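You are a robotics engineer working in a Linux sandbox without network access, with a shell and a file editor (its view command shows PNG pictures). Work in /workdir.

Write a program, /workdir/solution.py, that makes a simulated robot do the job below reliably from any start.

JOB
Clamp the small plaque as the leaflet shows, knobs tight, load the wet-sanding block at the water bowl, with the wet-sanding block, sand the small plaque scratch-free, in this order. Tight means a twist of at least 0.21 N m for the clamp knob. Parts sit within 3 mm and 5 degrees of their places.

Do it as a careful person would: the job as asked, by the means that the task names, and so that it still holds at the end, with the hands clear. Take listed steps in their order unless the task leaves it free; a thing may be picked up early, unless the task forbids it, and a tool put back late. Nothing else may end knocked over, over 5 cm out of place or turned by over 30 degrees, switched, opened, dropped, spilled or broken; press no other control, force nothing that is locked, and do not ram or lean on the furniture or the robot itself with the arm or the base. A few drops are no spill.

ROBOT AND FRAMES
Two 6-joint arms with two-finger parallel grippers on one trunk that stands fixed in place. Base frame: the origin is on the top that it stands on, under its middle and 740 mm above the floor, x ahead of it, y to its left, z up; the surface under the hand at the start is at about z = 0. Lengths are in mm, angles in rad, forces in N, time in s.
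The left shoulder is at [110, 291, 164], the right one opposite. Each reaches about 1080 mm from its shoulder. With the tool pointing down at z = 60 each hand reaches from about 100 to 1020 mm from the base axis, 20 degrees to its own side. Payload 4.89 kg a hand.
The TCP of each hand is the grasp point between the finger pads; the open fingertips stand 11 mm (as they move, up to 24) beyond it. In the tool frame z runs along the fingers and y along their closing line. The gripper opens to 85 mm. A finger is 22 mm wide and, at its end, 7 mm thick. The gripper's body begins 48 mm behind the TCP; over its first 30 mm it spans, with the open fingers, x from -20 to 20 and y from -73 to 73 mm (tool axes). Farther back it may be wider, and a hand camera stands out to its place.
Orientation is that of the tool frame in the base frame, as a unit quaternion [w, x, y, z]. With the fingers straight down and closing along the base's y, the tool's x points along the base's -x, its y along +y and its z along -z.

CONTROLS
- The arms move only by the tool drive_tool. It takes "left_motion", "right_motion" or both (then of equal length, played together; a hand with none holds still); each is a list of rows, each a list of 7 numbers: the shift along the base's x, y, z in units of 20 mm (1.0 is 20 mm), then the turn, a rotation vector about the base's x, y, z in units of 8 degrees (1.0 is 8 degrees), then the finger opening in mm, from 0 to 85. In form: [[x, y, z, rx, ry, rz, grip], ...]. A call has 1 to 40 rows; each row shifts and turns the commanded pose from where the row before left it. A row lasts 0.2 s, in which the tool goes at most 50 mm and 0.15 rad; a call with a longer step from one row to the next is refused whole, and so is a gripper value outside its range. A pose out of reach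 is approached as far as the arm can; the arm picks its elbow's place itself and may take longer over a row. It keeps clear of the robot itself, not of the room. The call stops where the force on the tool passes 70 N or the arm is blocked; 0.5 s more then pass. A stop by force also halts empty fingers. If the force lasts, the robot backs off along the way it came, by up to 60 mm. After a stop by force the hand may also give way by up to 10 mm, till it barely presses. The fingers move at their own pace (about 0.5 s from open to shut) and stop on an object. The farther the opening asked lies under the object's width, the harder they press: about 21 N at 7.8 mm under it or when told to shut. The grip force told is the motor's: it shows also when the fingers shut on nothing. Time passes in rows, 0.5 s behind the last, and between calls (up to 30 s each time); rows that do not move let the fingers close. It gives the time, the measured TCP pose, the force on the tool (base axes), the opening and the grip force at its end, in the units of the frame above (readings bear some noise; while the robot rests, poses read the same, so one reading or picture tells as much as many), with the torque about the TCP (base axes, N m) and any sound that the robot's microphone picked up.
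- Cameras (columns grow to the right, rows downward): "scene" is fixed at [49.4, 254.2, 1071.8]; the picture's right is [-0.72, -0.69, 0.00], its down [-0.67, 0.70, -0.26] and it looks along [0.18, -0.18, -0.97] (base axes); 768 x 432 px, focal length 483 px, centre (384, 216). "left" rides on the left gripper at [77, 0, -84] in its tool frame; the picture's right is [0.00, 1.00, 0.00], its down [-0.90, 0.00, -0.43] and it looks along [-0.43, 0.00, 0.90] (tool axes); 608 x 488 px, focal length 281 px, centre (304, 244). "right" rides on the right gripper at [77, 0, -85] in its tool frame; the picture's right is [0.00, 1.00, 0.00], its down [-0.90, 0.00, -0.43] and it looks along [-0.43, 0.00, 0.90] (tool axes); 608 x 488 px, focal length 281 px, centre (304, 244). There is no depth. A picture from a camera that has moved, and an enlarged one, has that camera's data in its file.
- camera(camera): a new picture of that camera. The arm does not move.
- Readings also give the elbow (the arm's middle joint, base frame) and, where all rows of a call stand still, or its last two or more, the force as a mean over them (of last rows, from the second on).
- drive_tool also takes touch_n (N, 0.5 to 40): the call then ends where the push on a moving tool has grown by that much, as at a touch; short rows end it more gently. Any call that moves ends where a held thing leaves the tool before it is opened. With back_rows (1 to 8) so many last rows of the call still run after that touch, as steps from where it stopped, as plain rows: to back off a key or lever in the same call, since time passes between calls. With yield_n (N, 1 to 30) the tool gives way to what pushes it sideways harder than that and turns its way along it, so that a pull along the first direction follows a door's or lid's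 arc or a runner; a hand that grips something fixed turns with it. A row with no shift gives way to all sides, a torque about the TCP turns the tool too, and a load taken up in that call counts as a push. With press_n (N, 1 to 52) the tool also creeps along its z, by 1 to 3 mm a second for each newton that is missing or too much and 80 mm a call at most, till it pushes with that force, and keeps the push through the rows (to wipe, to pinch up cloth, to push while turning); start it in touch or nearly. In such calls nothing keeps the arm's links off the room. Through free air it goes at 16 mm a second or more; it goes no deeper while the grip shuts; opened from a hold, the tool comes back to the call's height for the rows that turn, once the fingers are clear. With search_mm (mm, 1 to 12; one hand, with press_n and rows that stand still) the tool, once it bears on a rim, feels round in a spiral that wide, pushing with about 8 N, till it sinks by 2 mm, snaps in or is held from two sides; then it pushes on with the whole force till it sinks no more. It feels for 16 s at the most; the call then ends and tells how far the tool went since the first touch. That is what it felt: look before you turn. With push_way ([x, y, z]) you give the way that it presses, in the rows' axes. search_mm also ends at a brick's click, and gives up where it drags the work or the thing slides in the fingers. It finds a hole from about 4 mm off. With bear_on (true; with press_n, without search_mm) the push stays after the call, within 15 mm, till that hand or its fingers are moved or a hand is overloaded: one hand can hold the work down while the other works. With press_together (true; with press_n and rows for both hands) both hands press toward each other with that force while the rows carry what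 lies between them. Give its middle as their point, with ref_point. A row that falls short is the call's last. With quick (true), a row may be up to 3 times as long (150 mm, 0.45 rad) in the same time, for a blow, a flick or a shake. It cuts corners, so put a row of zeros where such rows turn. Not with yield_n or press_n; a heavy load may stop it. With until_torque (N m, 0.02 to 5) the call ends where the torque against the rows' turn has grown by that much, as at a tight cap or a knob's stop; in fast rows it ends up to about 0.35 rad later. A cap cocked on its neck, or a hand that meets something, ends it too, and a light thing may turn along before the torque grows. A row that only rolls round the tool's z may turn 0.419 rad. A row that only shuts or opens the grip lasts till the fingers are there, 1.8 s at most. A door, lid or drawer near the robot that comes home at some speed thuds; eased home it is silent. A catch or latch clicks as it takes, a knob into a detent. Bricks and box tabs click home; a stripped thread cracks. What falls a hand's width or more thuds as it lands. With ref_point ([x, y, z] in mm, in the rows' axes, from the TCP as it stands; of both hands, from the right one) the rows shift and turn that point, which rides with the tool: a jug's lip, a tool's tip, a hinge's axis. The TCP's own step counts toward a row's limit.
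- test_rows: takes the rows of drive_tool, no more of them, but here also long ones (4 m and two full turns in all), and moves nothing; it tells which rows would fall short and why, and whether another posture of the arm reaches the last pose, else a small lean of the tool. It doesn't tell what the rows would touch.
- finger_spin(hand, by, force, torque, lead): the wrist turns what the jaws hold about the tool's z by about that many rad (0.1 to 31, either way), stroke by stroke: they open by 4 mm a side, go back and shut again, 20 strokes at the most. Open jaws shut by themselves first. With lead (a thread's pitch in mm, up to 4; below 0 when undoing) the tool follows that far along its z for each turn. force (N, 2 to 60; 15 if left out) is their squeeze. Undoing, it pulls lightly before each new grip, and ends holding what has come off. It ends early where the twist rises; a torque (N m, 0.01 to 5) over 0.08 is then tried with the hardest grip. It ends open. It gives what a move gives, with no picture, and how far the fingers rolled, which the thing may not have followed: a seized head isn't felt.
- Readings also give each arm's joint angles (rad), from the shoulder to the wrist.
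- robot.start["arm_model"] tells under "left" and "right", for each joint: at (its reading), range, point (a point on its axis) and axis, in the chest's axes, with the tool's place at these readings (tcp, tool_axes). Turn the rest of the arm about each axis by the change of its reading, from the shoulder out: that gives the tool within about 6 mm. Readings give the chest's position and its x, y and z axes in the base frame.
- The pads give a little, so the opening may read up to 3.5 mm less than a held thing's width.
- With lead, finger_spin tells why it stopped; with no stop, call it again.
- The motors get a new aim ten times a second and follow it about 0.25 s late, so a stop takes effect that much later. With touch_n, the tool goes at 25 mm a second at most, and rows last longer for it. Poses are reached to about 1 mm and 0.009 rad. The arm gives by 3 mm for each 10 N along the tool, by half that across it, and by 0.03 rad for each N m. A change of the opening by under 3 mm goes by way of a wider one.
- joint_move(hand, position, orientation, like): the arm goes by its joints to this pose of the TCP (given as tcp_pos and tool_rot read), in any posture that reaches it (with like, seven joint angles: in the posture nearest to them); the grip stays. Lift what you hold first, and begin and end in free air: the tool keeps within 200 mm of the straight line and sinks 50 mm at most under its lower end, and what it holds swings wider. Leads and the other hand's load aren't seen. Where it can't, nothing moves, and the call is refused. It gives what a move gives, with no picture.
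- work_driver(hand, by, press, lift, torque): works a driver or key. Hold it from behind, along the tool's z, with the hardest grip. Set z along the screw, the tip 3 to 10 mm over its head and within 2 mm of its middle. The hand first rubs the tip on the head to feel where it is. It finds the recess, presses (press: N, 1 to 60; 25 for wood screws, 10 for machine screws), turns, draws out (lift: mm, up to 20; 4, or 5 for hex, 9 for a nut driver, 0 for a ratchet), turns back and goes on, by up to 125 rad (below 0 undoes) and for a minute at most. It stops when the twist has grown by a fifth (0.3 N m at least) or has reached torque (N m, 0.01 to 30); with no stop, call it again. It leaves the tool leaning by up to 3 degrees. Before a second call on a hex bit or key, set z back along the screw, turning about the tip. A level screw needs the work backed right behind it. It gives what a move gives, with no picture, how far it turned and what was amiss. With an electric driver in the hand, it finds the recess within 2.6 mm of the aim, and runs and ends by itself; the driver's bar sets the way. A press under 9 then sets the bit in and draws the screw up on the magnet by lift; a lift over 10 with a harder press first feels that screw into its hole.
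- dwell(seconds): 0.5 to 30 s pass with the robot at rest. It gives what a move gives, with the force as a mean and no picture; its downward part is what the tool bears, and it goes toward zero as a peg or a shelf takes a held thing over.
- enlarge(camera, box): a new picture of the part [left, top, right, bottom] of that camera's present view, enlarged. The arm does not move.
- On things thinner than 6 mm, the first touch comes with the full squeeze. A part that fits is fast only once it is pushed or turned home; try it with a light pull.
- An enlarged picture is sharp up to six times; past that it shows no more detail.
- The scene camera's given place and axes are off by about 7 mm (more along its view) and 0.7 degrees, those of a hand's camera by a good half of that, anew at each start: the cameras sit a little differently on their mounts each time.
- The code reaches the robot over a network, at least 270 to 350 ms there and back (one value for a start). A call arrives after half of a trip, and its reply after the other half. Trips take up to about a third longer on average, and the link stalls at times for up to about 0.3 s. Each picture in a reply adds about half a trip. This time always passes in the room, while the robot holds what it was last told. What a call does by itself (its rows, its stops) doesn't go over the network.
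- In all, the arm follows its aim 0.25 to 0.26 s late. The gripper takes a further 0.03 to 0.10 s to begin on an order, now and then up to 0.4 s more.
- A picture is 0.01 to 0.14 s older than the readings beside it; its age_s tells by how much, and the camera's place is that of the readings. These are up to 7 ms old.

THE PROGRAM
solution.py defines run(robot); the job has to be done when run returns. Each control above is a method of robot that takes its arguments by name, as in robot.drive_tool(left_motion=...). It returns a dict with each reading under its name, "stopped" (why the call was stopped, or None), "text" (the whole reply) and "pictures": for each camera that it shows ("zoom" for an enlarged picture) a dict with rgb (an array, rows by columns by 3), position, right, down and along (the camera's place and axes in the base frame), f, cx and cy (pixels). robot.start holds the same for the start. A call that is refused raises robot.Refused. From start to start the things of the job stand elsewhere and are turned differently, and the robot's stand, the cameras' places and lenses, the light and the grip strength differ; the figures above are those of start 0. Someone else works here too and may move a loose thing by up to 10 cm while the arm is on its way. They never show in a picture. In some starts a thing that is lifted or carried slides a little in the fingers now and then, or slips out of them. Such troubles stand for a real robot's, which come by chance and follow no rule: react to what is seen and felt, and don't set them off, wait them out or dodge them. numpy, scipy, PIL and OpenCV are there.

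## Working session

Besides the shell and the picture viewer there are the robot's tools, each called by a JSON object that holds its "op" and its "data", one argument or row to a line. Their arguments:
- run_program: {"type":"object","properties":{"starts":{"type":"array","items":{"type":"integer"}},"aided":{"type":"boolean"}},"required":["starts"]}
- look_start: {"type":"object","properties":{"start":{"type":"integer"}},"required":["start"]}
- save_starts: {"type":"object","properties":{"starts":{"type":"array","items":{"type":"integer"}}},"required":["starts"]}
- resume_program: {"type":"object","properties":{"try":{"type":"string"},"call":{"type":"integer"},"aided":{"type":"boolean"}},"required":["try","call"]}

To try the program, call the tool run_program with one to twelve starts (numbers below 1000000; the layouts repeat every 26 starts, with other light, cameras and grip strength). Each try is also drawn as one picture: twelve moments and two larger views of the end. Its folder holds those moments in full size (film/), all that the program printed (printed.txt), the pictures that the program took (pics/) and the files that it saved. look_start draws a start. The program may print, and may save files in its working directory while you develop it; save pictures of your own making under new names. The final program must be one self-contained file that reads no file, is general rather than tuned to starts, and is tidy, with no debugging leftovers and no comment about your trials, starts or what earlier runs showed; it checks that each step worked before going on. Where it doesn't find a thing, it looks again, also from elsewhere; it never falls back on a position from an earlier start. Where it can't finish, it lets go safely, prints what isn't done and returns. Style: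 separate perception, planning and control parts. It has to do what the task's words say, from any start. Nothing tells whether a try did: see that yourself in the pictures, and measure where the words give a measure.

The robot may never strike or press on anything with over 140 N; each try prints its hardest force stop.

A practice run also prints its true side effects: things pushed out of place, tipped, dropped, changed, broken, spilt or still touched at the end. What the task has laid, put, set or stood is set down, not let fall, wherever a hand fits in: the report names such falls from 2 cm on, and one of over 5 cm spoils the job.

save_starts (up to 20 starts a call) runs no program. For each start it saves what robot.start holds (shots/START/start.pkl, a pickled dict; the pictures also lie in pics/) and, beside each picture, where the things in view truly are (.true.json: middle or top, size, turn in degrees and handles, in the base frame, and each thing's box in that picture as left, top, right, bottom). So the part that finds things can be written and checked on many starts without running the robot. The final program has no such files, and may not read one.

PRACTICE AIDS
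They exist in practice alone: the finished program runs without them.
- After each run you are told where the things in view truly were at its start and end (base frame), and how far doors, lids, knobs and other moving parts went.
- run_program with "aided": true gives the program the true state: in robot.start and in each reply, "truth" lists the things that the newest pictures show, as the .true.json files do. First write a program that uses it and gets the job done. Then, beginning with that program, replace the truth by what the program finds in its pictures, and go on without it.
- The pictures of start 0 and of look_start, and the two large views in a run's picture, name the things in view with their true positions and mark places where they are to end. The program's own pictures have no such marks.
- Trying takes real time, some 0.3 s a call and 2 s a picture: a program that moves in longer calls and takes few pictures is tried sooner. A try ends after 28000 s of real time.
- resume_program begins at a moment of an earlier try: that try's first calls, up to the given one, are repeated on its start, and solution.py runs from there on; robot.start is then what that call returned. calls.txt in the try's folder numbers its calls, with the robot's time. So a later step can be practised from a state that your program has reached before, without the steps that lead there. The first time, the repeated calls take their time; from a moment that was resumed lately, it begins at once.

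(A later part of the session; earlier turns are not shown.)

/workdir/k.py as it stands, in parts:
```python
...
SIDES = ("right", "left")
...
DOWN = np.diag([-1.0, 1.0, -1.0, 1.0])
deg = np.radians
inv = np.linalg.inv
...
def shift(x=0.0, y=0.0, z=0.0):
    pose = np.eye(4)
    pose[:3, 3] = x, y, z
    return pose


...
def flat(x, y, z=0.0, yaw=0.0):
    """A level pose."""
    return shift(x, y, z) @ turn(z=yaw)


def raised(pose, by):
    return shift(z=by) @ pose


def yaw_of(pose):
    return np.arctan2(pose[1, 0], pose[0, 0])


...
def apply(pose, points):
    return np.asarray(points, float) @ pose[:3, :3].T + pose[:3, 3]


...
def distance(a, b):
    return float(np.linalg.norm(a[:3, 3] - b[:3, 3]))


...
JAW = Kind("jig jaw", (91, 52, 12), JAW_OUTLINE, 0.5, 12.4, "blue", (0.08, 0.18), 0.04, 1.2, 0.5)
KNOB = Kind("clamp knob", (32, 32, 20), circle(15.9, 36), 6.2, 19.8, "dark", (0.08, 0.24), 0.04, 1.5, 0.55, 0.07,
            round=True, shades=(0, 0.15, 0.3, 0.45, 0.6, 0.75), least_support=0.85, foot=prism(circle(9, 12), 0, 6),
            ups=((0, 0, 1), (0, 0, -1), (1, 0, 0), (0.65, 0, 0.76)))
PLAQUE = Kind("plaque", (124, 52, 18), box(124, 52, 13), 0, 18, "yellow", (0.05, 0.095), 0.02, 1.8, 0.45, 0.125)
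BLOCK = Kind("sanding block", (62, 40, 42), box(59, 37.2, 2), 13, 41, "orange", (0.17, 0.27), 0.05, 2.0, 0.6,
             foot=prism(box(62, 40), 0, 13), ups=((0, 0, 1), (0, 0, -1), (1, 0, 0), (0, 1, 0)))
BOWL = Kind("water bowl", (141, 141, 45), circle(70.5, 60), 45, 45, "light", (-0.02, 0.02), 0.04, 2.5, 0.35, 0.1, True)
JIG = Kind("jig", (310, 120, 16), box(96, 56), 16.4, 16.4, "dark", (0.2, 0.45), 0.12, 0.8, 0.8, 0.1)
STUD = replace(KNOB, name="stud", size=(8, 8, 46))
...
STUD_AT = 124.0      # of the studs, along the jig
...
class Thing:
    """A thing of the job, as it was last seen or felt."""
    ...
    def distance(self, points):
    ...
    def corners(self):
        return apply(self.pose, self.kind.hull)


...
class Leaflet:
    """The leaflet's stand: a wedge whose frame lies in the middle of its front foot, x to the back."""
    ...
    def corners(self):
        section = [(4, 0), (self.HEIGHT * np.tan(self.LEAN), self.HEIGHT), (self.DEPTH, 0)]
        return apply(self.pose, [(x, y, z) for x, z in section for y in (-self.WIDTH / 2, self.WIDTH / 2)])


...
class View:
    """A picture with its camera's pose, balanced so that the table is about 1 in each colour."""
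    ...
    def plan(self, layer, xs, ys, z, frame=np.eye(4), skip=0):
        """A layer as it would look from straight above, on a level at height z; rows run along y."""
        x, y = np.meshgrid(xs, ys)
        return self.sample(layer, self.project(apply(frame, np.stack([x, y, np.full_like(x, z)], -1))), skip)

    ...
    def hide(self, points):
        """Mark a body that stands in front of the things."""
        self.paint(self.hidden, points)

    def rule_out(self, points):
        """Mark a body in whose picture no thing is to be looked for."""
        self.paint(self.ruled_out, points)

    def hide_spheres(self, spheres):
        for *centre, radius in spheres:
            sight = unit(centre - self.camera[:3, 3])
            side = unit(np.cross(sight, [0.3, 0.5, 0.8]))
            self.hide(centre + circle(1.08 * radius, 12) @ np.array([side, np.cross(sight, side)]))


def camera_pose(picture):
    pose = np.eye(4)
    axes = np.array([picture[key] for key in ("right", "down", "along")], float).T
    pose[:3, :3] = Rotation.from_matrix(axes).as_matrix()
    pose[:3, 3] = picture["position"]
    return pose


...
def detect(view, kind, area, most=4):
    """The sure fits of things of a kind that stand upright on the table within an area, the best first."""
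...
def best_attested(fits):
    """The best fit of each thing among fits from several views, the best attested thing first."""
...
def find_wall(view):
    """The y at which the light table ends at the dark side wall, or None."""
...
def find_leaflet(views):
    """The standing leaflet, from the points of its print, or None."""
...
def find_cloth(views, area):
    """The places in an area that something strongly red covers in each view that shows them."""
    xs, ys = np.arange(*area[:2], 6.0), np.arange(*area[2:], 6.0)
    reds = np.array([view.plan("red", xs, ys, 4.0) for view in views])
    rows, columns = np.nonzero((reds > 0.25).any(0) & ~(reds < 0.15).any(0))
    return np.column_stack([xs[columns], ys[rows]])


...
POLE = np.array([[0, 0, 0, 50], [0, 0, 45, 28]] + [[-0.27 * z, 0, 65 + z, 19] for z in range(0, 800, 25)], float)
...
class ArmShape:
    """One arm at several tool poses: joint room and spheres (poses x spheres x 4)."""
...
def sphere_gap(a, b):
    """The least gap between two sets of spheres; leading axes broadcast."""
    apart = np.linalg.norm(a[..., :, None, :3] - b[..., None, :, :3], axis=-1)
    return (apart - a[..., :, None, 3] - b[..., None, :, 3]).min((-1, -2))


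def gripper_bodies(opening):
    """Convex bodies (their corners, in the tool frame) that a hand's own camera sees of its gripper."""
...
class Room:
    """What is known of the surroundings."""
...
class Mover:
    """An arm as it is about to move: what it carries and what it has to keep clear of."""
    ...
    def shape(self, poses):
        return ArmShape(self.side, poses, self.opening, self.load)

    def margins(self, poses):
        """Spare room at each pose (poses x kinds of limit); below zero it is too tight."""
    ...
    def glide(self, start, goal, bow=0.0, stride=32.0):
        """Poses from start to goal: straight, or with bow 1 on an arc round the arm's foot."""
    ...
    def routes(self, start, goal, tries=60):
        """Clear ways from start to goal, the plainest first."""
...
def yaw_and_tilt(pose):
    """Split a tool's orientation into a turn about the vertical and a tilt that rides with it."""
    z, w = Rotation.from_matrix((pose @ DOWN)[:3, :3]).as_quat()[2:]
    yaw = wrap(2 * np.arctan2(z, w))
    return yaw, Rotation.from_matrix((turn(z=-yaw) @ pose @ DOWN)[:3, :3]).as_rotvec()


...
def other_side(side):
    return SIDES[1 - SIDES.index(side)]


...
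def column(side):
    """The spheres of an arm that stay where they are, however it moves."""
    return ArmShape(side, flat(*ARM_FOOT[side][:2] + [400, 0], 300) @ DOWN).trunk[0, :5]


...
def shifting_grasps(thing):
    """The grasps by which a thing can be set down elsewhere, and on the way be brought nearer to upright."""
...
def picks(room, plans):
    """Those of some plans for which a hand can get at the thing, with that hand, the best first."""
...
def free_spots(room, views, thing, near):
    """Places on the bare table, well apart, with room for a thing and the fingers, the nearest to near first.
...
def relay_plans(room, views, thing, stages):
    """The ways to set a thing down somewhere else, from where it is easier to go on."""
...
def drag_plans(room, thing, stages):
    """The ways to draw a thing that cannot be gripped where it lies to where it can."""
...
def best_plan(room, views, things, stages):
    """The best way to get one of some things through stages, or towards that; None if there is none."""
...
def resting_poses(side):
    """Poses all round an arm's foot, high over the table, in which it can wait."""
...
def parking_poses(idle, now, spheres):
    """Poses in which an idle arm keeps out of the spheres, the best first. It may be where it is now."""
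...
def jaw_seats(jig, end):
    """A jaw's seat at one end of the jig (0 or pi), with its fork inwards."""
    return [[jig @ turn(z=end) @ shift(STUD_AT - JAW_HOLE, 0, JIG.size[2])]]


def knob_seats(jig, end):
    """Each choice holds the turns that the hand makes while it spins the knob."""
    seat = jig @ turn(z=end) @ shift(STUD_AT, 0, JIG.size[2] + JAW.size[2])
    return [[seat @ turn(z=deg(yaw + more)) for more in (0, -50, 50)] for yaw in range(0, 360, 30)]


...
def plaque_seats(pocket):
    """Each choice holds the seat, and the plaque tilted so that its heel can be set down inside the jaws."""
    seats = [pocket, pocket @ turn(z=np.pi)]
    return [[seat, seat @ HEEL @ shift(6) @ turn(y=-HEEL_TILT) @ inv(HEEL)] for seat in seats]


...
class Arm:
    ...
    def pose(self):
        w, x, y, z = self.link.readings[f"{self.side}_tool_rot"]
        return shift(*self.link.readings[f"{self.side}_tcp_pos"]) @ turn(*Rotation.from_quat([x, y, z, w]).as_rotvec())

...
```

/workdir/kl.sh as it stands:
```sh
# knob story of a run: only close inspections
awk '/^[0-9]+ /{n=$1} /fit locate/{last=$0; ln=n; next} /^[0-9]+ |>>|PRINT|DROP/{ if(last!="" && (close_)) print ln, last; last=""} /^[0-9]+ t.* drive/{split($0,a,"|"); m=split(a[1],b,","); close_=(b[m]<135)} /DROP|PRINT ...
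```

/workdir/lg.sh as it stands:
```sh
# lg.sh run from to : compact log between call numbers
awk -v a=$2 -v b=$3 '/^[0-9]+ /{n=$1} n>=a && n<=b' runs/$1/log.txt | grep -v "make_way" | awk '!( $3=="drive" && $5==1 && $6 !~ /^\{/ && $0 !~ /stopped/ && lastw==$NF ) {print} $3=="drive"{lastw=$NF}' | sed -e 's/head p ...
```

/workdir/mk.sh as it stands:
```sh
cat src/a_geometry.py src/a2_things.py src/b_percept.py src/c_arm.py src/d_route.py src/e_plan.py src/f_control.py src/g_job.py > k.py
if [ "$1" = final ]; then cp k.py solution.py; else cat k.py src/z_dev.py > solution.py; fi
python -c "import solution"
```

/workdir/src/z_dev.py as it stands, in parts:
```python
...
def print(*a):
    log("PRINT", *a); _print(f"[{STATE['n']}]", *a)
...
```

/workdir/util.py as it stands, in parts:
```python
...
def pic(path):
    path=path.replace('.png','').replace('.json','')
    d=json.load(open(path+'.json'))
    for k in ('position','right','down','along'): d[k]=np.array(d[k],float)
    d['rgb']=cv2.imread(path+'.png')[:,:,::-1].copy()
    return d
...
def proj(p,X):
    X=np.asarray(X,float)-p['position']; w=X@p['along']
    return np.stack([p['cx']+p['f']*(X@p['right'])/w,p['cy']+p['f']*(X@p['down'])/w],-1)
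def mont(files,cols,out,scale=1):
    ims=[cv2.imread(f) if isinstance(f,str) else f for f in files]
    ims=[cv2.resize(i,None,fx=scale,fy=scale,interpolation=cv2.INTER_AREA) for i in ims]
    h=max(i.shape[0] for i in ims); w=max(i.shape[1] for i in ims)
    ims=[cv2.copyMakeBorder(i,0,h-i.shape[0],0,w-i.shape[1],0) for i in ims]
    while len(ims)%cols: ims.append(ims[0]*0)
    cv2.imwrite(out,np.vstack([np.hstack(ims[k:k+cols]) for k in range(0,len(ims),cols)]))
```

```bash
cd /workdir && for s in 93 119 145 171; do echo "== $s"; grep -E "things" runs/040_start$s/log.txt | grep -o "('plaque', '[^']*')\|wall.*"; grep -E "wall now" runs/040_start$s/log.txt | sed 's/.*wall now/wall now/'; grep -E ">> (take|drag).*plaque" runs/040_start$s/log.txt | cut -c1-150; done; sh lg.sh 040_start171 185 240 200
```

```text
== 93
('plaque', '(34.3,291.2,0.0|-177.8|0.0,0.0)')
wall 553.9 leaflet (403.4,33.6,0.0|1.0|0.0,0.0) 8.513289934223707
wall now 555.5999490677651
>> take right plaque cost 8.3 RELAY grasp (44.3,0.0,24.7|-180.0|-0.0,-12.0)
>> take right plaque cost 6.3 RELAY grasp (48.5,0.0,25.5|-180.0|-0.0,-24.0)
>> take right plaque cost 0.0 grasp (0.0,0.0,24.8|0.0|0.0,0.0)
== 119
('plaque', '(37.3,284.4,0.0|-177.7|0.0,0.0)')
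wall 551.2 leaflet (407.3,33.0,0.0|1.0|0.0,0.0) 5.073893173614039
wall now 554.7664455367965
>> take right plaque cost 6.1 RELAY grasp (44.3,0.0,24.7|-180.0|-0.0,-12.0)
>> take right plaque cost 6.2 RELAY grasp (48.5,0.0,25.5|-180.0|-0.0,-24.0)
>> take right plaque cost 0.0 grasp (0.0,0.0,24.8|-180.0|0.0,0.0)
== 145
('plaque', '(35.1,282.8,0.0|-177.3|0.0,0.0)')
wall 552.3 leaflet (405.2,35.9,0.0|1.0|0.0,0.0) 9.442766136141415
wall now 557.2292189777161
>> take right plaque cost 5.3 RELAY grasp (44.3,0.0,24.7|-180.0|-0.0,-12.0)
>> take right plaque cost 6.2 RELAY grasp (48.5,0.0,25.5|-180.0|-0.0,-24.0)
>> take right plaque cost 0.0 grasp (0.0,0.0,24.8|0.0|0.0,0.0)
== 171
('plaque', '(31.5,280.5,-0.0|-177.7|0.0,0.0)')
wall 550.3 leaflet (414.4,36.5,0.0|4.0|0.0,0.0) 10.122799938619437
wall now 556.4154275658436
>> take right plaque cost 4.5 RELAY grasp (44.3,0.0,24.7|-180.0|-0.0,-12.0)
>> take right plaque cost 6.3 RELAY grasp (48.5,0.0,25.5|-180.0|-0.0,-24.0)
>> take right plaque cost 0.0 grasp (0.0,0.0,24.8|0.0|0.0,0.0)
185 camera right
187 t678 r 25  (195.8,106.5,150.9|0.0|-0.2,0.0) f [-0.9, 0.6, 0.0] w 84.7 
188 camera right
  fit measure_pocket jig jaw (195.1,201.6,16.0|89.9|0.0,0.0) -> (194.5,201.7,16.0|90.3|0.0,0.0) seen 0.85 sup 0.99 true [194.0, 202.0, 22.0] 91.0 0
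  fit measure_pocket jig jaw (194.9,8.6,16.0|-90.1|0.0,0.0) -> (194.2,7.9,16.0|-89.7|0.0,0.0) seen 0.85 sup 0.90 true [195.0, 8.0, 22.0] -89.0 0
  pocket (194.4,104.8,16.4|89.6|0.0,0.0) jig (195.0,105.1,0.0|89.9|0.0,0.0) wall now 556.4154275658436
>> persist lay the plaque between the jaws 
>> take right plaque cost 4.5 RELAY grasp (44.3,0.0,24.7|-180.0|-0.0,-12.0)
190 t688 l 17  (194.6,489.8,680.2|90.0|-0.2,-0.0) f [-0.3, 0.2, 0.5] w 85.1 
191 t689 r 1  (195.8,106.4,150.9|0.1|-0.2,0.0) f [-1.0, 0.5, 0.5] w 69.9 
193 t692 r 9  (-12.5,277.7,114.5|2.0|0.1,-11.8) f [0.7, 0.1, 0.1] w 69.7 
194 camera right
  fit confirm plaque (31.5,280.5,-0.0|-177.7|0.0,0.0) -> (36.9,284.5,-0.0|-177.9|0.0,0.0) seen 1.00 sup 1.00 true [36.0, 285.0, 9.0] -178.0 0
196 t695 r 4  (-9.2,281.5,69.4|2.3|-0.0,-12.2) f [0.0, -0.6, 0.4] w 69.7 
197 t696 r 1  (-7.3,283.7,70.5|2.3|-0.0,-12.1) f [-0.2, 0.4, 0.1] w 70.2 
198 t699 r 19 {'touch_n': 6} (-6.5,284.4,46.4|2.3|0.1,-12.1) f [0.0, -0.1, 0.3] w 69.5 right hand out of reach, approached as far as the arm can: row 12 (row 12: the arm would meet the robot's body; s
199 camera right
  fit confirm plaque (36.9,284.5,-0.0|-177.9|0.0,0.0) -> (36.2,284.7,-0.0|-178.0|0.0,0.0) seen 1.00 sup 0.99 true [36.0, 285.0, 9.0] -178.0 0
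200 t701 r 2  (-6.5,284.4,46.4|2.3|0.1,-12.2) f [0.1, 0.2, 0.0] w 69.5 right hand out of reach, approached as far as the arm can: row 1 (row 1: the arm would meet the robot's body; short by 11.0 mm an
201 t702 r 2  (-6.5,284.4,46.4|2.3|0.1,-12.1) f [-1.0, 0.2, 0.3] w 69.5 right hand out of reach, approached as far as the arm can: row 1 (row 1: the arm would meet the robot's body; short by 11.0 mm a
202 t703 r 2  (-6.5,284.4,46.4|2.3|0.1,-12.2) f [0.3, 0.1, -0.4] w 69.5 right hand out of reach, approached as far as the arm can: row 1 (row 1: the arm would meet the robot's body; short by 11.0 mm a
203 t704 r 2  (-6.5,284.4,46.4|2.3|0.1,-12.1) f [0.0, -1.5, 0.9] w 69.5 right hand out of reach, approached as far as the arm can: row 1 (row 1: the arm would meet the robot's body; short by 11.0 mm a
204 t705 r 2  (-6.5,284.4,46.4|2.3|0.1,-12.1) f [-0.4, -0.2, -0.2] w 69.5 right hand out of reach, approached as far as the arm can: row 1 (row 1: the arm would meet the robot's body; short by 11.0 mm
PRINT Setback (lay the plaque between the jaws): the right hand does not get to its place.
205 t708 r 6  (-6.6,284.0,116.9|1.8|0.2,-12.1) f [-0.9, -0.4, 0.1] w 70.0 
>> take right plaque cost 6.3 RELAY grasp (48.5,0.0,25.5|-180.0|-0.0,-24.0)
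207 t714 r 2  (-11.1,282.9,116.6|2.2|0.0,-23.7) f [-0.3, -0.3, -0.7] w 69.7 
208 camera right
  fit confirm plaque (36.2,284.7,-0.0|-178.0|0.0,0.0) -> (36.4,284.6,-0.0|-178.3|0.0,0.0) seen 1.00 sup 0.99 true [36.0, 285.0, 9.0] -178.0 0
210 t717 r 4  (-12.4,283.0,69.7|1.9|-0.4,-24.1) f [0.2, -0.5, -0.4] w 69.7 
211 t722 r 18 {'touch_n': 6} (-11.9,283.2,24.6|1.6|0.3,-24.1) f [-0.1, -0.7, 0.0] w 69.7 
212 camera right
  fit confirm plaque (36.4,284.6,-0.0|-178.3|0.0,0.0) -> (36.6,284.3,-0.0|-178.0|0.0,0.0) seen 1.00 sup 1.00 true [36.0, 285.0, 9.0] -178.0 0
214 t725 r 1  (-12.8,282.8,25.8|2.2|0.0,-23.7) f [0.0, -0.2, 0.6] w 52.0 
215 t727 r 7  (-12.7,281.9,97.2|2.2|-0.1,-23.5) f [-0.2, 0.1, -0.8] w 52.0 
>> put_down right 
>> bring right 
217 t731 r 13  (160.4,-90.6,98.1|-90.2|0.1,-24.0) f [0.8, -0.2, -0.6] w 52.0 
218 camera right
  fit check_hold plaque (160.2,-140.2,72.6|89.8|-0.1,0.3) -> (161.0,-140.5,72.3|90.7|0.0,0.3) seen 0.51 sup 0.51 true [160.0, -140.0, 82.0] 90.0 0
219 t735 r 2  (160.5,-90.0,80.6|-90.1|0.1,-23.9) f [0.6, 0.2, -1.7] w 52.0 
221 t742 r 27 {'touch_n': 3} (159.4,-91.4,26.9|-89.6|0.2,-23.1) f [-0.5, 0.3, -0.6] w 52.0 STOP24 touch
222 t743 r 1  (159.4,-91.3,27.0|-89.6|0.1,-23.2) f [-0.4, 0.0, -0.2] w 70.3 
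223 t745 r 8  (159.4,-91.4,118.0|-89.6|0.2,-23.1) f [0.2, -0.8, -0.4] w 70.3 
>> search 
225 t750 r 16  (159.1,-139.0,260.4|0.1|-0.0,-0.5) f [0.3, -0.2, -0.1] w 70.3 
226 t751 r 1  (159.2,-139.0,260.3|0.0|0.0,-0.5) f [-0.7, -0.1, 0.5] w 85.1 
227 camera right
  fit locate plaque [ 161.4 -140.8    9. ] [0.0] -> (159.6,-139.6,0.0|90.9|0.0,0.0) up [0. 0. 1.] seen 1.00 sup 0.97 true [160.0, -141.0, 9.0] 91.0 0
229 t755 r 5  (96.2,-142.2,118.1|0.0|0.0,-0.1) f [-0.1, 0.0, 0.1] w 85.1 
230 camera right
232 t760 r 17  (193.7,-196.1,119.7|120.1|0.4,0.1) f [0.7, -0.1, 0.0] w 85.1 
233 camera right
235 t769 r 33  (193.6,-83.3,120.4|-120.3|-0.4,-0.0) f [0.7, 0.7, 0.3] w 85.1 
236 camera right
238 t779 r 40  (224.7,-139.7,120.1|172.7|0.1,0.5) f [-0.1, 0.6, -0.6] w 85.1 
240 camera right
  fit locate plaque [ 161.4 -140.8    9. ] [0.0] -> (159.8,-140.6,0.0|90.4|0.0,0.0) up [0. 0. 1.] seen 1.00 sup 0.98 true [160.0, -141.0, 9.0] 91.0 0
>> take right plaque cost 0.0 grasp (0.0,0.0,24.8|0.0|0.0,0.0)
```

```bash
cd /workdir && cat > t49.py <<'EOF'
import sys,glob,cv2,numpy as np
from util import mont
ims=[]
fs=sorted(glob.glob('runs/039_start93/pics/*.png'),key=lambda f:int(f.split('/')[-1].split('_')[0]))
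for f in fs[-18:]:
    im=cv2.resize(cv2.imread(f),(304,244)); cv2.putText(im,f.split('/')[-1][:5],(5,18),0,.6,(0,0,255),2); ims.append(im)
mont(ims,6,'v/s2.png')
EOF
python t49.py
```

```text
(no output)
```

View /workdir/v/s2.png

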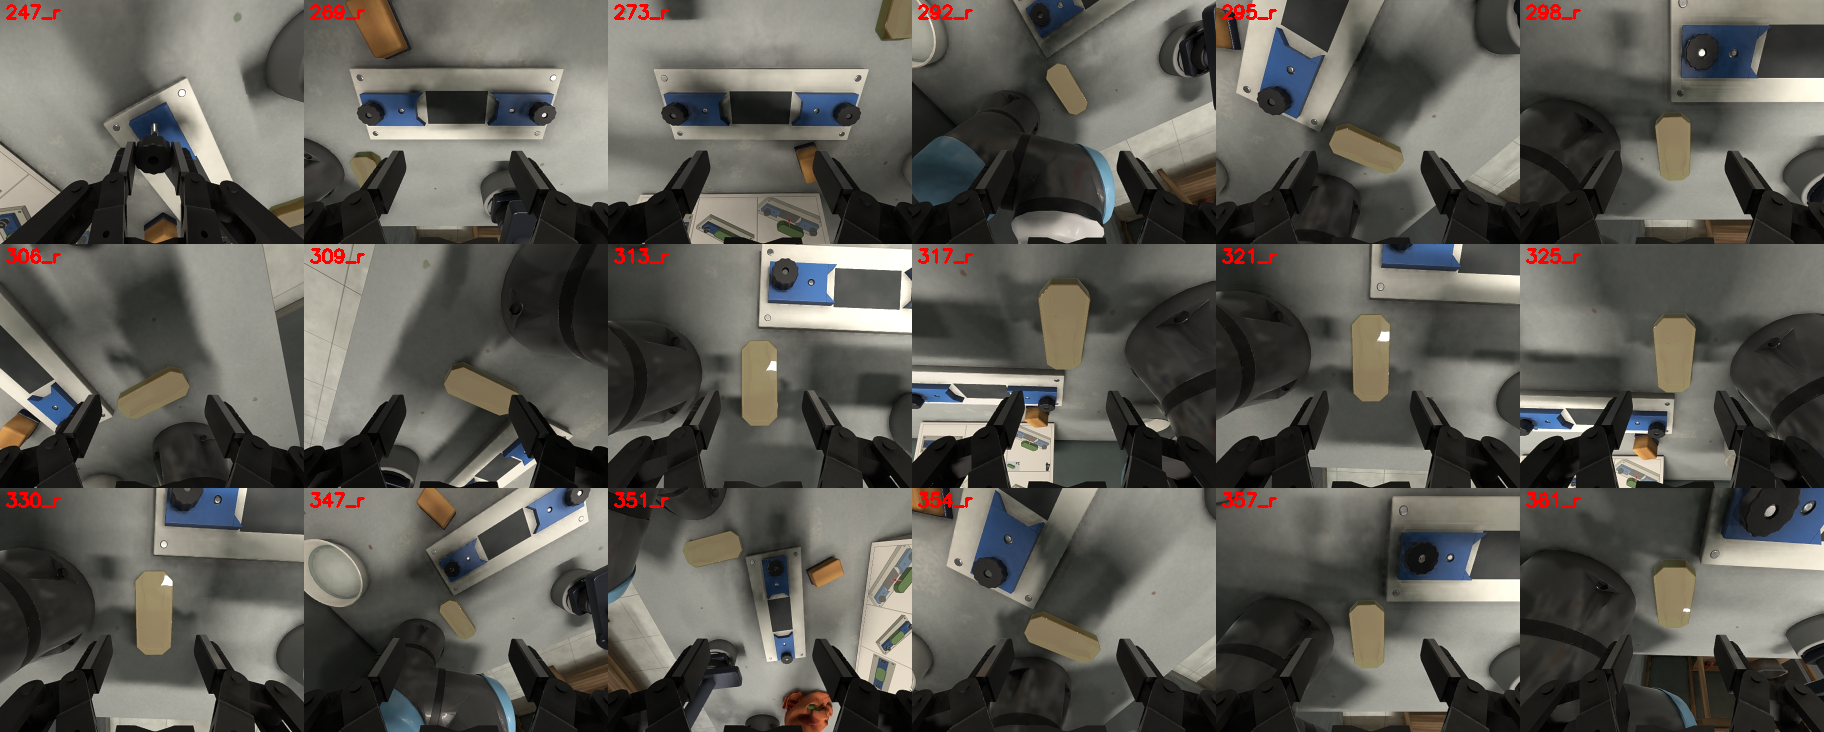

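```bash
cd /workdir && cp -r src src_bak3 && cat > t50.py <<'EOF'
import sys,time,numpy as np
import k
from k import *
k.bare_table=lambda *a:True
np.set_printoptions(precision=1,suppress=True,linewidth=200)
def mkroom(px,py,yaw,jx=195):
    jig=flat(jx,105,0,deg(90))
    room=Room(555.6,Leaflet(flat(jx+208,33.6,0,deg(1)),8))
    room.things=[Thing(JIG,jig,False)]+[Thing(JAW,jaw_seats(jig,e)[0][0],False) for e in (0,np.pi)]+[Thing(KNOB,knob_seats(jig,e)[0][0],False) for e in (0,np.pi)]
    room.things+=[Thing(STUD,jig@shift(x),False) for x in (STUD_AT,-STUD_AT)]+[Thing(BLOCK,flat(jx+107,199,0,deg(20))),Thing(BOWL,flat(312,461))]
    p=Thing(PLAQUE,flat(px,py,0,deg(yaw))); room.things.append(p)
    return room,p,[plaque_seats(raised(jig,JIG.high))]
def park(room,plan):
    idle=Mover(other_side(plan.side),room,other=column(plan.side))
    return parking_poses(idle,resting_poses(idle.side)[0],ArmShape(plan.side,plan.poses,70 if not plan.dragging else 85).all.reshape(-1,4))
if __name__=='__main__':
  for px,py in [(36,285),(36,290),(36,294),(40,292),(70,285),(70,280)]:
    room,p,st=mkroom(px,py,-178)
    t=time.time(); plan=best_plan(room,[],[p],st)
    y,tl=yaw_and_tilt(plan.poses[0])
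    print(px,py,plan.side,'drag' if plan.dragging else 'relay' if plan.attitude is not None else 'direct',round(plan.cost,1),plan.place[:2,3],plan.poses[0][:3,3],np.degrees(y).round(),np.degrees(tl),'parks',len(park(room,plan)),round(time.time()-t,1))
    if plan.dragging:
        for q in sorted(drag_plans(room,p,st),key=lambda q:q.cost)[:8]: print('    ',q.side,round(q.cost,1),q.place[:2,3],len(park(room,q)))
EOF
python t50.py
```

```text
36 285 right relay 6.4 [ 100. -140.] [ -8.3 283.5  24.7] 2.0 [  0. -12.   0.] parks 6 7.3
36 290 right relay 8.0 [ 100. -140.] [-12.4 288.3  25.5] 2.0 [  0. -24.   0.] parks 8 7.2
36 294 right relay 9.4 [ 100. -140.] [-12.4 292.3  25.5] 2.0 [  0. -24.   0.] parks 7 8.2
40 292 right relay 9.7 [ 100. -140.] [ -8.4 290.3  25.5] 2.0 [  0. -24.   0.] parks 7 7.4
70 285 right relay 11.1 [ 100. -140.] [114.3 286.5  24.7] -178.0 [ -0. -12.  -0.] parks 11 7.8
70 280 right relay 9.0 [ 100. -140.] [118.4 281.7  25.5] -178.0 [ -0. -24.  -0.] parks 27 7.5
```

```bash
cd /workdir && sed -n '/^def find_cloth/,/^def haze_share/p' src/b_percept.py | head -90; grep -n "^def " src/b_percept.py | tr '\n' ' '; cat util.py | head -30; cat dv.py | head -30; ls runs/039_start93/pics/*.png | sed 's/.*\///; s/.png//' | tr '\n' ' '; grep -h things runs/040_start*/log.txt | sed 's/.*cloth/cloth/'
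```

```text
def find_cloth(views, area):
    """The places in an area that something strongly red covers in each view that shows them."""
    xs, ys = np.arange(*area[:2], 6.0), np.arange(*area[2:], 6.0)
    reds = np.array([view.plan("red", xs, ys, 4.0) for view in views])
    rows, columns = np.nonzero((reds > 0.25).any(0) & ~(reds < 0.15).any(0))
    return np.column_stack([xs[columns], ys[rows]])


def bare_table(views, pose, half):
    """Whether a square round a pose looked like bare table in the views."""
    steps = np.arange(-half, half + 1, 8.0)
    bare = np.zeros((len(steps),) * 2, bool)
    for view in views:
        blue, red, light = (view.plan(layer, steps, steps, 0.0, pose) for layer in ("blue", "red", "light"))
        bare |= (np.abs(blue) < 0.07) & (np.abs(red) < 0.06) & (light > -0.6)
    return bare.mean() > 0.97


def haze_share(views, pose):
82:def camera_pose(picture): 90:def table_colour(rgb): 122:def find_edges(view, kind, local, reach): 149:def sharpen(view, pixels, across): 173:def align(views, kind, seen_as, sigma, reaches): 206:def fit_pose(views, kind, pose, sigma=ON_A_LEVEL, frame=None, ranges=(NEAR, FAR)): 222:def calibrate(views, jig): 234:def grid(area): 239:def too_red(view, kind, xs, ys): 244:def likeness(view, kind, xs, ys): 258:def template(kind, yaw): 271:def detect(view, kind, area, most=4): 291:def blobs(plan, shade): 303:def sightings(view, kind, area): 320:def triangulate(views, kind, near): 333:def foot_darkness(views, fit): 342:def locate(views, kind, near, levels): 367:def fit_held(view, kind, tool, hold): 377:def nearest_twin(kind, pose, like): 385:def best_attested(fits): 397:def find_wall(view): 406:def raised_points(one, two): 423:def find_leaflet(views): 441:def find_cloth(views, area): 449:def bare_table(views, pose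, half): 459:def haze_share(views, pose): import pickle,json,cv2,numpy as np,glob,os
def load(s): return pickle.load(open(f'/workdir/shots/{s}/start.pkl','rb'))
def truth(s):
    out={}
    for c in ('scene','left','right'):
        p=f'/workdir/shots/{s}/pics/000_{c}.true.json'
        if os.path.exists(p):
            for t in json.load(open(p))['things']: out[(t['name'],tuple(t['centre']))]=t
    return list(out.values())
def pic(path):
    path=path.replace('.png','').replace('.json','')
    d=json.load(open(path+'.json'))
    for k in ('position','right','down','along'): d[k]=np.array(d[k],float)
    d['rgb']=cv2.imread(path+'.png')[:,:,::-1].copy()
    return d
def ray(p,u,v): return p['along']+p['right']*(u-p['cx'])/p['f']+p['down']*(v-p['cy'])/p['f']
def onz(p,u,v,z=0):
    d=ray(p,u,v); return p['position']+d*(z-p['position'][2])/d[2]
def proj(p,X):
    X=np.asarray(X,float)-p['position']; w=X@p['along']
    return np.stack([p['cx']+p['f']*(X@p['right'])/w,p['cy']+p['f']*(X@p['down'])/w],-1)
def mont(files,cols,out,scale=1):
    ims=[cv2.imread(f) if isinstance(f,str) else f for f in files]
    ims=[cv2.resize(i,None,fx=scale,fy=scale,interpolation=cv2.INTER_AREA) for i in ims]
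    h=max(i.shape[0] for i in ims); w=max(i.shape[1] for i in ims)
    ims=[cv2.copyMakeBorder(i,0,h-i.shape[0],0,w-i.shape[1],0) for i in ims]
    while len(ims)%cols: ims.append(ims[0]*0)
    cv2.imwrite(out,np.vstack([np.hstack(ims[k:k+cols]) for k in range(0,len(ims),cols)]))
from k import *
import pickle,glob,sys
from util import mont
np.set_printoptions(precision=2,suppress=True,linewidth=200)
def views(run): return pickle.load(open(f'/workdir/runs/{run}/views.pkl','rb'))
def rgb(w): return cv2.imdecode(w['png'],1)[...,::-1]
def mk(w):
    v=View({**w['pic'],'rgb':rgb(w)},w['camera']); h,wd=v.hidden.shape
    v.hidden=np.unpackbits(w['hidden'])[:h*wd].reshape(h,wd).copy(); return v
KINDS={k.name.split()[-1]:k for k in (JAW,KNOB,PLAQUE,BLOCK,BOWL)}
def truths(w,kind):
    out=[]
    for t in w['truth'] or []:
        if t['name'].split()[-1]==kind.name.split()[-1]:
            out.append(flat(*t['centre'],deg(t.get('yaw',0)))@shift(z=-{JAW:6,KNOB:10,PLAQUE:9,BLOCK:21,BOWL:22}[kind]))
    return out
def draw(w,items=(),mask=True,layer=None,rng=None):
    v=mk(w); im=rgb(w)[...,::-1].copy()
    if layer:
        L=LAYERS[layer](*np.moveaxis(v.rgb,-1,0)); im=cv2.cvtColor((np.clip((L-rng[0])/(rng[1]-rng[0]),0,1)*255).astype('uint8'),cv2.COLOR_GRAY2BGR)
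    if mask:
        c,_=cv2.findContours(v.hidden,cv2.RETR_LIST,cv2.CHAIN_APPROX_NONE); cv2.drawContours(im,c,-1,(0,0,255),1)
    for kind,pose in items:
        for p in v.project(apply(pose,kind.silhouette(apply(inv(pose),v.camera[:3,3]))[0])): 
            if np.abs(p).max()<2000: cv2.circle(im,(int(round(p[0])),int(round(p[1]))),1,(0,255,0),-1)
    cv2.putText(im,f"{w['n']} {w['by']}",(5,18),0,.6,(0,255,255),2)
    return im
_views=views
def views(run):
    V=_views(run)
000_left 000_right 000_scene 008_left 012_left 015_right 018_right 023_right 026_right 030_right 035_left 041_left 044_left 048_left 053_left 057_left 061_left 067_right 071_right 074_right 078_right 081_right 085_right 089_right 097_right 102_right 111_right 121_right 126_right 130_right 136_right 148_right 151_right 155_right 158_right 161_right 166_right 171_right 178_right 189_right 193_right 198_right 203_right 212_right 236_right 241_right 247_right 269_right 273_right 292_right 295_right 298_right 306_right 309_right 313_right 317_right 321_right 325_right 330_right 347_right 351_right 354_right 357_right 361_right cloth 530 [ 150.  -348.8] [ 342.  -216.8] wall 551.2 leaflet (407.3,33.0,0.0|1.0|0.0,0.0) 5.073893173614039
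cloth 520 [ 150.  -347.7] [ 342.  -221.7] wall 552.3 leaflet (405.2,35.9,0.0|1.0|0.0,0.0) 9.442766136141415
cloth 492 [ 144.  -349.7] [ 342.  -223.7] wall 550.3 leaflet (414.4,36.5,0.0|4.0|0.0,0.0) 10.122799938619437
cloth 489 [ 150.  -346.1] [ 342.  -220.1] wall 553.9 leaflet (403.4,33.6,0.0|1.0|0.0,0.0) 8.513289934223707
```

```bash
cd /workdir && cat > t51.py <<'EOF'
import sys,time,glob,pickle,numpy as np
import k
from k import *
from util import pic
np.set_printoptions(precision=1,suppress=True,linewidth=200)
V=pickle.load(open('runs/040_start93/views.pkl','rb'))
mount={w['side']:w['mount'] for w in V[:2]}
def load(run,names):
    last={};views=[]
    for s in SIDES: last[s]=camera_pose(pic(f'{run}/pics/000_{s}'))@inv(mount[s])
    for n in names:
        side=n.split('_')[1]; p=pic(f'{run}/pics/{n}'); cam=camera_pose(p); tool=cam@inv(mount[side]); last[side]=tool
        v=View(p,cam); v.hide_spheres(ArmShape(side,tool).trunk[0]); o=other_side(side)
        v.hide_spheres(np.concatenate([ArmShape(o,last[o]).all[0],POLE]))
        for b in gripper_bodies(85): v.hide(apply(tool,b))
        views.append(v)
    return views
views=load('runs/039_start93','000_right 000_left 008_left 012_left 015_right 018_right 023_right 026_right 030_right'.split())
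wall=find_wall(views[1])-8; leaf=find_leaflet(views); print(wall,leaf.pose[:2,3],leaf.doubt)
for v in views: v.rule_out(leaf.corners()); v.rule_out([(x,wall+15,z) for x in (-300,900) for z in (0,250)])
area=(0,560,wall-900,wall-40)
things=[]
for kind,count in ((JIG,1),(JAW,2),(KNOB,2),(PLAQUE,1),(BLOCK,1),(BOWL,1)):
    fits=[f for v in views for f in detect(v,kind,area)]
    for f in best_attested(fits)[:count]: things.append(Thing(kind,f.pose)); print(kind.name,f.pose[:3,3],np.degrees(yaw_of(f.pose)).round(1),round(f.seen,2),round(f.support,2))
    if kind is PLAQUE: print([(f.pose[:2,3],round(f.seen,2),round(f.support,2)) for f in fits])
cloth=find_cloth(views,area); print(len(cloth),cloth.min(0),cloth.max(0))
bt=k.bare_table
import t50
k.bare_table=bt
pl=[t for t in things if t.kind is PLAQUE][0]
room,p,st=t50.mkroom(*pl.pose[:2,3],np.degrees(yaw_of(pl.pose))); room.cloth=cloth
print('spots',[s[0][:2,3] for s in free_spots(room,views,p,p.middle)])
print('lifts',len(picks(room,list(shifting_grasps(p)))))
plan=best_plan(room,views,[p],st); print(plan.dragging,plan.place[:2,3],plan.cost)
EOF
python t51.py
```

```text
553.9 [403.9  34. ] 7.484824340753846
jig [192.3 102.5   0. ] 90.1 1.0 1.0
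jig jaw [ 52.1 116.4   0. ] -150.7 1.0 0.98
jig jaw [  64.  -121.6    0. ] -152.9 1.0 0.97
clamp knob [ 341.9 -109.9    0. ] 11.4 1.0 1.0
clamp knob [ 284.7 -176.2    0. ] -3.3 1.0 0.98
plaque [ 32.7 291.7   0. ] -178.1 0.8 0.96
[(array([ 28.7, 286.3]), np.float64(0.5), np.float64(1.0)), (array([ 32.7, 291.7]), np.float64(0.8), np.float64(0.96))]
sanding block [303.7 201.7   0. ] 19.9 1.0 0.97
water bowl [310.2 463.6  -0. ] 13.6 1.0 1.0
475 [ 150.  -346.1] [ 336.  -220.1]
spots [array([420., 340.]), array([460., 380.]), array([ 160., -140.]), array([500., 340.]), array([ 220., -140.]), array([480., 440.]), array([ 300., -120.]), array([ 100., -200.]), array([520., 400.]), array([540., 460.]), array([ 300., -180.]), array([ 400., -280.]), array([ 460., -280.]), array([ 400., -340.]), array([ 520., -280.]), array([ 460., -340.]), array([ 520., -340.])]
lifts 16
False [ 160. -140.] 7.597478536531017
```

```bash
cd /workdir && cat > t52.py <<'EOF'
from t50 import *
room,p,st=mkroom(32.7,291.7,-178.1)
k.free_spots=lambda *a: iter([[flat(x,y,0,deg(yaw)) for yaw in range(0,360,45)] for x,y in [(160,-140),(220,-140),(300,-120),(100,-200)]])
plans=sorted(relay_plans(room,[],p,st),key=lambda q:q.cost)
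for wall in (545,550,552,554,556,560):
    room.wall=wall
    print(wall,[len(park(room,q)) for q in plans])
room.wall=555.6
for q in plans[:3]:
    sp=ArmShape(q.side,q.poses,85).all.reshape(-1,4)
    idle=Mover('left',room,other=column('right'))
    P=resting_poses('left'); own=idle.margins(P)[:,[0,1,2,4]]; body=idle.shape(P).all[:,5:]
    gap=np.array([sphere_gap(b,sp) for b in body])
    print(q.poses[0][:3,3],np.degrees(yaw_and_tilt(q.poses[0])[1]))
    for i in np.argsort(-gap):
        if own[i].min()>-10 and gap[i]>5: print('   ',P[i][:3,3],np.degrees(yaw_and_tilt(P[i])[0]).round(),own[i],gap[i].round(1))
EOF
python t52.py; sed -n '/^def find_wall/,/^def raised_points/p' src/b_percept.py; grep -h "wall now" runs/03[67]*/log.txt runs/040*/log.txt | sed 's/.*jig (\([0-9.]*\),\([0-9.]*\).*wall now/\2/' | awk '{printf "%.1f ", $2-$1}'
```

```text
545 [7, 7, 7, 7, 7, 4, 4, 4, 4, 4, 4, 7]
550 [7, 7, 7, 7, 7, 4, 4, 4, 4, 4, 4, 7]
552 [7, 7, 7, 7, 7, 4, 4, 4, 4, 4, 4, 7]
554 [7, 7, 7, 7, 7, 4, 4, 4, 4, 4, 4, 7]
556 [8, 8, 8, 8, 8, 5, 5, 5, 5, 5, 5, 8]
560 [8, 8, 8, 8, 8, 5, 5, 5, 5, 5, 5, 8]
[-15.7 290.1  25.5] [  0. -24.   0.]
    [194. 490. 680.] 90.0 [  9.2 191.2 251.9  15.6] 86.3
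    [223.1 510.9 680. ] 75.0 [ 44.7 199.6 256.5  -5.3] 79.0
    [207.6 452.9 680. ] 75.0 [  9.2 191.2 225.1  52.7] 75.6
    [241.  465.6 680. ] 60.0 [ 44.7 199.6 245.3  32. ] 52.1
    [194. 490. 560.] 90.0 [  9.2 224.8 168.2  15.6] 42.0
    [296.2 466.7 680. ] 45.0 [ 44.4 207.7 263.8   1.6] 40.6
    [223.1 510.9 560. ] 75.0 [ 44.7 236.7 153.4  -5.3] 39.5
    [211.  413.6 680. ] 60.0 [  9.2 191.2 212.4  84. ] 34.4
    [207.6 452.9 560. ] 75.0 [  9.2 224.8 120.2  52.7] 23.6
    [481.1 394.1 680. ] 15.0 [ -6.2 200.6 213.5  -9.5] 23.4
    [246.7 417.2 680. ] 45.0 [ 44.7 199.6 217.   51.1] 17.1
    [384.5 368.2 680. ] 15.0 [ 25.1 213.6 213.5  16.4] 13.2
    [300.2 404.  680. ] 30.0 [ 44.4 207.7 232.7  19.7] 8.7
    [481.1 394.1 560. ] 15.0 [104.  274.2 213.5  -9.5] 6.7
    [460. 286. 680.] 0.0 [ -6.2 200.6 194.1  67.6] 6.5
[-15.7 290.1  25.5] [  0. -24.   0.]
    [194. 490. 680.] 90.0 [  9.2 191.2 251.9  15.6] 86.3
    [223.1 510.9 680. ] 75.0 [ 44.7 199.6 256.5  -5.3] 79.0
    [207.6 452.9 680. ] 75.0 [  9.2 191.2 225.1  52.7] 75.6
    [241.  465.6 680. ] 60.0 [ 44.7 199.6 245.3  32. ] 52.1
    [194. 490. 560.] 90.0 [  9.2 224.8 168.2  15.6] 42.0
    [296.2 466.7 680. ] 45.0 [ 44.4 207.7 263.8   1.6] 40.6
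    [223.1 510.9 560. ] 75.0 [ 44.7 236.7 153.4  -5.3] 39.5
    [211.  413.6 680. ] 60.0 [  9.2 191.2 212.4  84. ] 34.4
    [207.6 452.9 560. ] 75.0 [  9.2 224.8 120.2  52.7] 23.6
    [481.1 394.1 680. ] 15.0 [ -6.2 200.6 213.5  -9.5] 23.4
    [246.7 417.2 680. ] 45.0 [ 44.7 199.6 217.   51.1] 17.1
    [384.5 368.2 680. ] 15.0 [ 25.1 213.6 213.5  16.4] 13.2
    [300.2 404.  680. ] 30.0 [ 44.4 207.7 232.7  19.7] 8.7
    [481.1 394.1 560. ] 15.0 [104.  274.2 213.5  -9.5] 6.7
    [460. 286. 680.] 0.0 [ -6.2 200.6 194.1  67.6] 6.5
[-15.7 290.1  25.5] [  0. -24.   0.]
    [194. 490. 680.] 90.0 [  9.2 191.2 251.9  15.6] 86.3
    [223.1 510.9 680. ] 75.0 [ 44.7 199.6 256.5  -5.3] 79.0
    [207.6 452.9 680. ] 75.0 [  9.2 191.2 225.1  52.7] 75.6
    [241.  465.6 680. ] 60.0 [ 44.7 199.6 245.3  32. ] 52.1
    [194. 490. 560.] 90.0 [  9.2 224.8 168.2  15.6] 42.0
    [296.2 466.7 680. ] 45.0 [ 44.4 207.7 263.8   1.6] 40.6
    [223.1 510.9 560. ] 75.0 [ 44.7 236.7 153.4  -5.3] 39.5
    [211.  413.6 680. ] 60.0 [  9.2 191.2 212.4  84. ] 34.4
    [207.6 452.9 560. ] 75.0 [  9.2 224.8 120.2  52.7] 23.6
    [481.1 394.1 680. ] 15.0 [ -6.2 200.6 213.5  -9.5] 23.4
    [246.7 417.2 680. ] 45.0 [ 44.7 199.6 217.   51.1] 17.1
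    [384.5 368.2 680. ] 15.0 [ 25.1 213.6 213.5  16.4] 13.2
    [300.2 404.  680. ] 30.0 [ 44.4 207.7 232.7  19.7] 8.7
    [481.1 394.1 560. ] 15.0 [104.  274.2 213.5  -9.5] 6.7
    [460. 286. 680.] 0.0 [ -6.2 200.6 194.1  67.6] 6.5
def find_wall(view):
    """The y at which the light table ends at the dark side wall, or None."""
    ys = view.camera[1, 3] + np.arange(-30, 400, 2.0)
    plan = view.plan("light", np.arange(0, 720, 6.0), ys, 0.0)
    steps = [row[np.isfinite(row)] for row in plan[:-12] - plan[12:]]
    score = np.convolve([np.percentile(row, 30) if len(row) > 25 else 0.0 for row in steps], np.ones(9) / 9, "same")
    return float(ys[score.argmax() + 6]) if score.max() > 0.2 else None


def raised_points(one, two):
451.4 449.9 451.2 451.8 451.1 451.2 452.5 450.8 451.4 451.0 450.9 452.0 451.4 453.0 452.1 450.6 449.7 452.1 451.3 450.6 
```

```bash
cd /workdir && ls runs/039_start93/film | head -30; grep -E "^[0-9]+ t[0-9]+ drive l" runs/040_start93/log.txt | tail -6 | cut -c1-100; cat > t53.py <<'EOF'
from t50 import *
room,p,st=mkroom(32.7,291.7,-178.1)
k.free_spots=lambda *a: iter([[flat(x,y,0,deg(yaw)) for yaw in range(0,360,45)] for x,y in [(160,-140),(220,-140),(300,-120),(100,-200)]])
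q=sorted(relay_plans(room,[],p,st),key=lambda q:q.cost)[0]
sp=ArmShape(q.side,q.poses,85).all.reshape(-1,4)
right=ArmShape('right',flat(195,106,150,0)@DOWN).all[0]
idle=Mover('left',room,other=right)
P=resting_poses('left'); own=idle.margins(P)
for now,o in zip(P,own):
    if o.min()<0: continue
    ch=parking_poses(idle,now,sp)[:5]
    r=[next(idle.routes(now,c),None) is not None for c in ch]
    if not r[0]: print(now[:3,3],np.degrees(yaw_and_tilt(now)[0]).round(),o[[0,3,4]],r)
EOF
python t53.py
```

```text
00_0s.png
01_23s.png
02_62s.png
03_97s.png
04_128s.png
05_170s.png
06_225s.png
07_282s.png
08_370s.png
09_636s.png
10_832s.png
11_989s.png
201 t674 drive l 15  (242.4,466.2,679.7|59.9|-0.3,0.2) f [-0.1, 1.0, 0.1] w 85.2 
273 t809 drive l 9  (258.6,286.0,560.7|0.0|0.3,-0.1) f [0.3, 0.4, -0.4] w 85.2 
293 t845 drive l 11  (282.0,427.2,257.4|0.1|-0.1,-0.1) f [-0.5, -0.4, 0.2] w 85.2 
296 t852 drive l 21  (278.7,429.6,261.6|149.9|0.5,0.0) f [-0.5, -0.1, 0.2] w 85.2 
299 t862 drive l 34  (282.7,429.7,261.6|-100.0|0.1,0.1) f [0.8, 0.2, 0.6] w 85.2 
302 t870 drive l 17  (104.9,182.7,679.0|-45.0|-0.1,-0.1) f [0.1, -0.6, -0.1] w 85.2 
```

```bash
cd /workdir && cat > solution.py <<'EOF'
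def run(robot):
    r = robot.dwell(seconds=0.5)
    for k in ("left_tcp_pos", "left_tool_rot", "left_width", "left_joint angles", "right_tcp_pos", "right_tool_rot", "right_width"):
        print(k, r[k])
EOF
```

```text
(no output)
```

{"op": "resume_program", "data": {
  "try": "039_start93",
  "call": 233
}}

```text
start 93: the program ran to its end; ended at 430 s after 1 calls; force stops 0; side effects: none; picture: runs/041_start93/film.png
truly, at the start (base frame, mm): small plaque middle [36.0, 285.0, 9.0], turned -178.0 degrees; jig jaw middle [71.0, -121.0, 6.0], turned -152.0 degrees; jig jaw middle [60.0, 116.0, 6.0], turned -150.0 degrees; clamp knob middle [340.0, -111.0, 10.0], turned 65.0 degrees; clamp knob middle [289.0, -173.0, 10.0], turned -41.0 degrees; wet-sanding block middle [302.0, 199.0, 21.0], turned 20.0 degrees; water bowl middle [312.0, 461.0, 22.0], turned 54.0 degrees; sanding leaflet middle [507.0, 33.0, 133.0], turned -89.0 degrees
truly, at the end (base frame, mm): small plaque middle [36.0, 285.0, 9.0], turned -178.0 degrees; jig jaw middle [194.0, 45.0, 29.0], turned -78.0 degrees; jig jaw middle [195.0, 202.0, 22.0], turned 92.0 degrees; clamp knob middle [340.0, -111.0, 10.0], turned 65.0 degrees; clamp knob middle [297.0, -175.0, 10.0], turned -41.0 degrees; wet-sanding block middle [302.0, 199.0, 21.0], turned 20.0 degrees; water bowl middle [312.0, 461.0, 22.0], turned 54.0 degrees; sanding leaflet middle [507.0, 33.0, 133.0], turned -89.0 degrees; orange t-shirt middle [253.0, -317.0, 31.0]
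left_tcp_pos [244.9, 42.3, 557.4]
left_tool_rot [0.0, 0.381, 0.925, -0.001]
left_width 85.2
left_joint angles [0.791, -0.075, 0.0, 1.075, 1.0, 1.569, 0.009]
right_tcp_pos [214.8, 114.3, 130.2]
right_tool_rot [-0.019, -0.243, 0.97, 0.006]
right_width 85.4
```

```bash
cd /workdir && sh mk.sh && cat > t53.py <<'EOF'
from t50 import *
from util import pic,proj
import pickle
V=pickle.load(open('runs/040_start93/views.pkl','rb'))
mount={w['side']:w['mount'] for w in V[:2]}
tool=camera_pose(pic('runs/039_start93/pics/273_right'))@inv(mount['right']); print(tool[:3,3],np.degrees(yaw_and_tilt(tool)[0]))
sc=pic('runs/039_start93/pics/000_scene'); print(sc['position'],proj(sc,[[244.9,42.3,557],[460,286,680],[195,105,16]])*320/768)
room,p,st=mkroom(32.7,291.7,-178.1)
k.free_spots=lambda *a: iter([[flat(x,y,0,deg(yaw)) for yaw in range(0,360,45)] for x,y in [(160,-140),(220,-140),(300,-120),(100,-200)]])
q=sorted(relay_plans(room,[],p,st),key=lambda q:q.cost)[0]
sp=ArmShape(q.side,q.poses,85).all.reshape(-1,4)
right=ArmShape('right',tool).all[0]
idle=Mover('left',room,other=right)
now=flat(244.9,42.3,557.4,deg(-45))@DOWN
print(idle.margins([now]))
for c in parking_poses(idle,now,sp)[:5]:
    print(c[:3,3],idle.margins([c]),next(idle.routes(now,c),None) is not None, idle.margins(idle.glide(now,c,1.0)).min(0), idle.margins(idle.glide(now,c,0)).min(0))
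EOF
python t53.py
```

```text
[194. 106. 150.] -0.09385714628714824
[ -29.2 -155.4 1032.7] [[205.5  54.6]
 [229.6 -48.4]
 [172.1  96.1]]
[[106.9 275.3 229.   99.1  65.2 496.7 571.4]]
[241.  465.6 680. ] [[ 44.7 199.6 245.3  71.1  32.  622.2 694. ]] True [ 44.7 199.6 189.9  46.   19.9 504.8 577.5] [ 39.9 199.6 161.7  46.8  32.  506.2 579.6]
[207.6 452.9 680. ] [[  9.2 191.2 225.1  59.3  52.7 622.  694. ]] True [  9.2 191.2 183.7  46.3  31.4 504.8 577.5] [  8.  191.2 147.9  46.6  35.  504.9 578.6]
[194. 490. 680.] [[  9.2 191.2 251.9  85.7  15.6 622.  694. ]] True [  9.2 191.2 189.8  46.2  15.6 504.1 576.7] [ -0.8 190.5 137.6  33.7  15.6 504.1 577.9]
[194. 490. 560.] [[  9.2 224.8 168.2 -20.5  15.6 502.  574. ]] True [  9.2 224.8 131.6 -20.5  15.6 498.9 571.5] [ -0.8 218.8  73.7 -39.2  15.6 497.4 571.5]
[211.  413.6 680. ] [[  9.2 191.2 212.4  57.2  84.  622.2 694. ]] True [  9.2 191.2 176.3  46.2  43.7 505.8 578.6] [  9.2 191.2 157.7  47.4  36.5 505.9 579.6]
```

```bash
cd /workdir && cat >> t51.py <<'EOF'
views=load('runs/039_start93','000_right 000_left 008_left 012_left 015_right 018_right 023_right 026_right 030_right 148_right 151_right'.split())
for extra in (0,1):
    print('spots',[s[0][:2,3] for s in free_spots(room,views,p,p.middle)][:6])
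    for q in sorted(relay_plans(room,views,p,st),key=lambda q:q.cost+distance(p.pose,q.place)/400): print(q.side,q.place[:2,3],round(q.cost,1),len(t50.park(room,q)))
    for t in room.things:
        for u in things:
            if t.kind is u.kind and t.kind in (BLOCK,BOWL): t.pose=u.pose
    room.leaflet=leaf; room.wall=556
EOF
python t51.py | tail -28
```

```text
lifts 16
False [ 160. -140.] 7.597478536531017
spots [array([420., 340.]), array([460., 380.]), array([ 160., -140.]), array([500., 340.]), array([ 220., -140.]), array([480., 440.])]
right [ 160. -140.] 7.6 8
right [ 160. -140.] 7.6 5
right [ 160. -140.] 7.6 5
right [ 160. -140.] 7.9 8
right [460. 380.] 8.6 0
right [460. 380.] 8.6 5
right [460. 380.] 8.7 5
right [420. 340.] 8.8 0
right [420. 340.] 8.8 1
right [420. 340.] 9.3 0
right [420. 340.] 9.3 0
right [460. 380.] 9.2 0
spots [array([400., 340.]), array([440., 380.]), array([480., 340.]), array([ 160., -140.]), array([480., 420.]), array([ 220., -140.])]
right [400. 340.] 8.2 2
right [400. 340.] 8.2 0
right [440. 380.] 8.3 5
right [440. 380.] 8.3 2
right [400. 340.] 8.4 0
right [400. 340.] 8.6 7
right [440. 380.] 8.9 8
right [480. 340.] 10.1 7
right [480. 340.] 10.1 5
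right [480. 340.] 10.5 1
right [480. 340.] 10.5 2
right [440. 380.] 11.0 12
```

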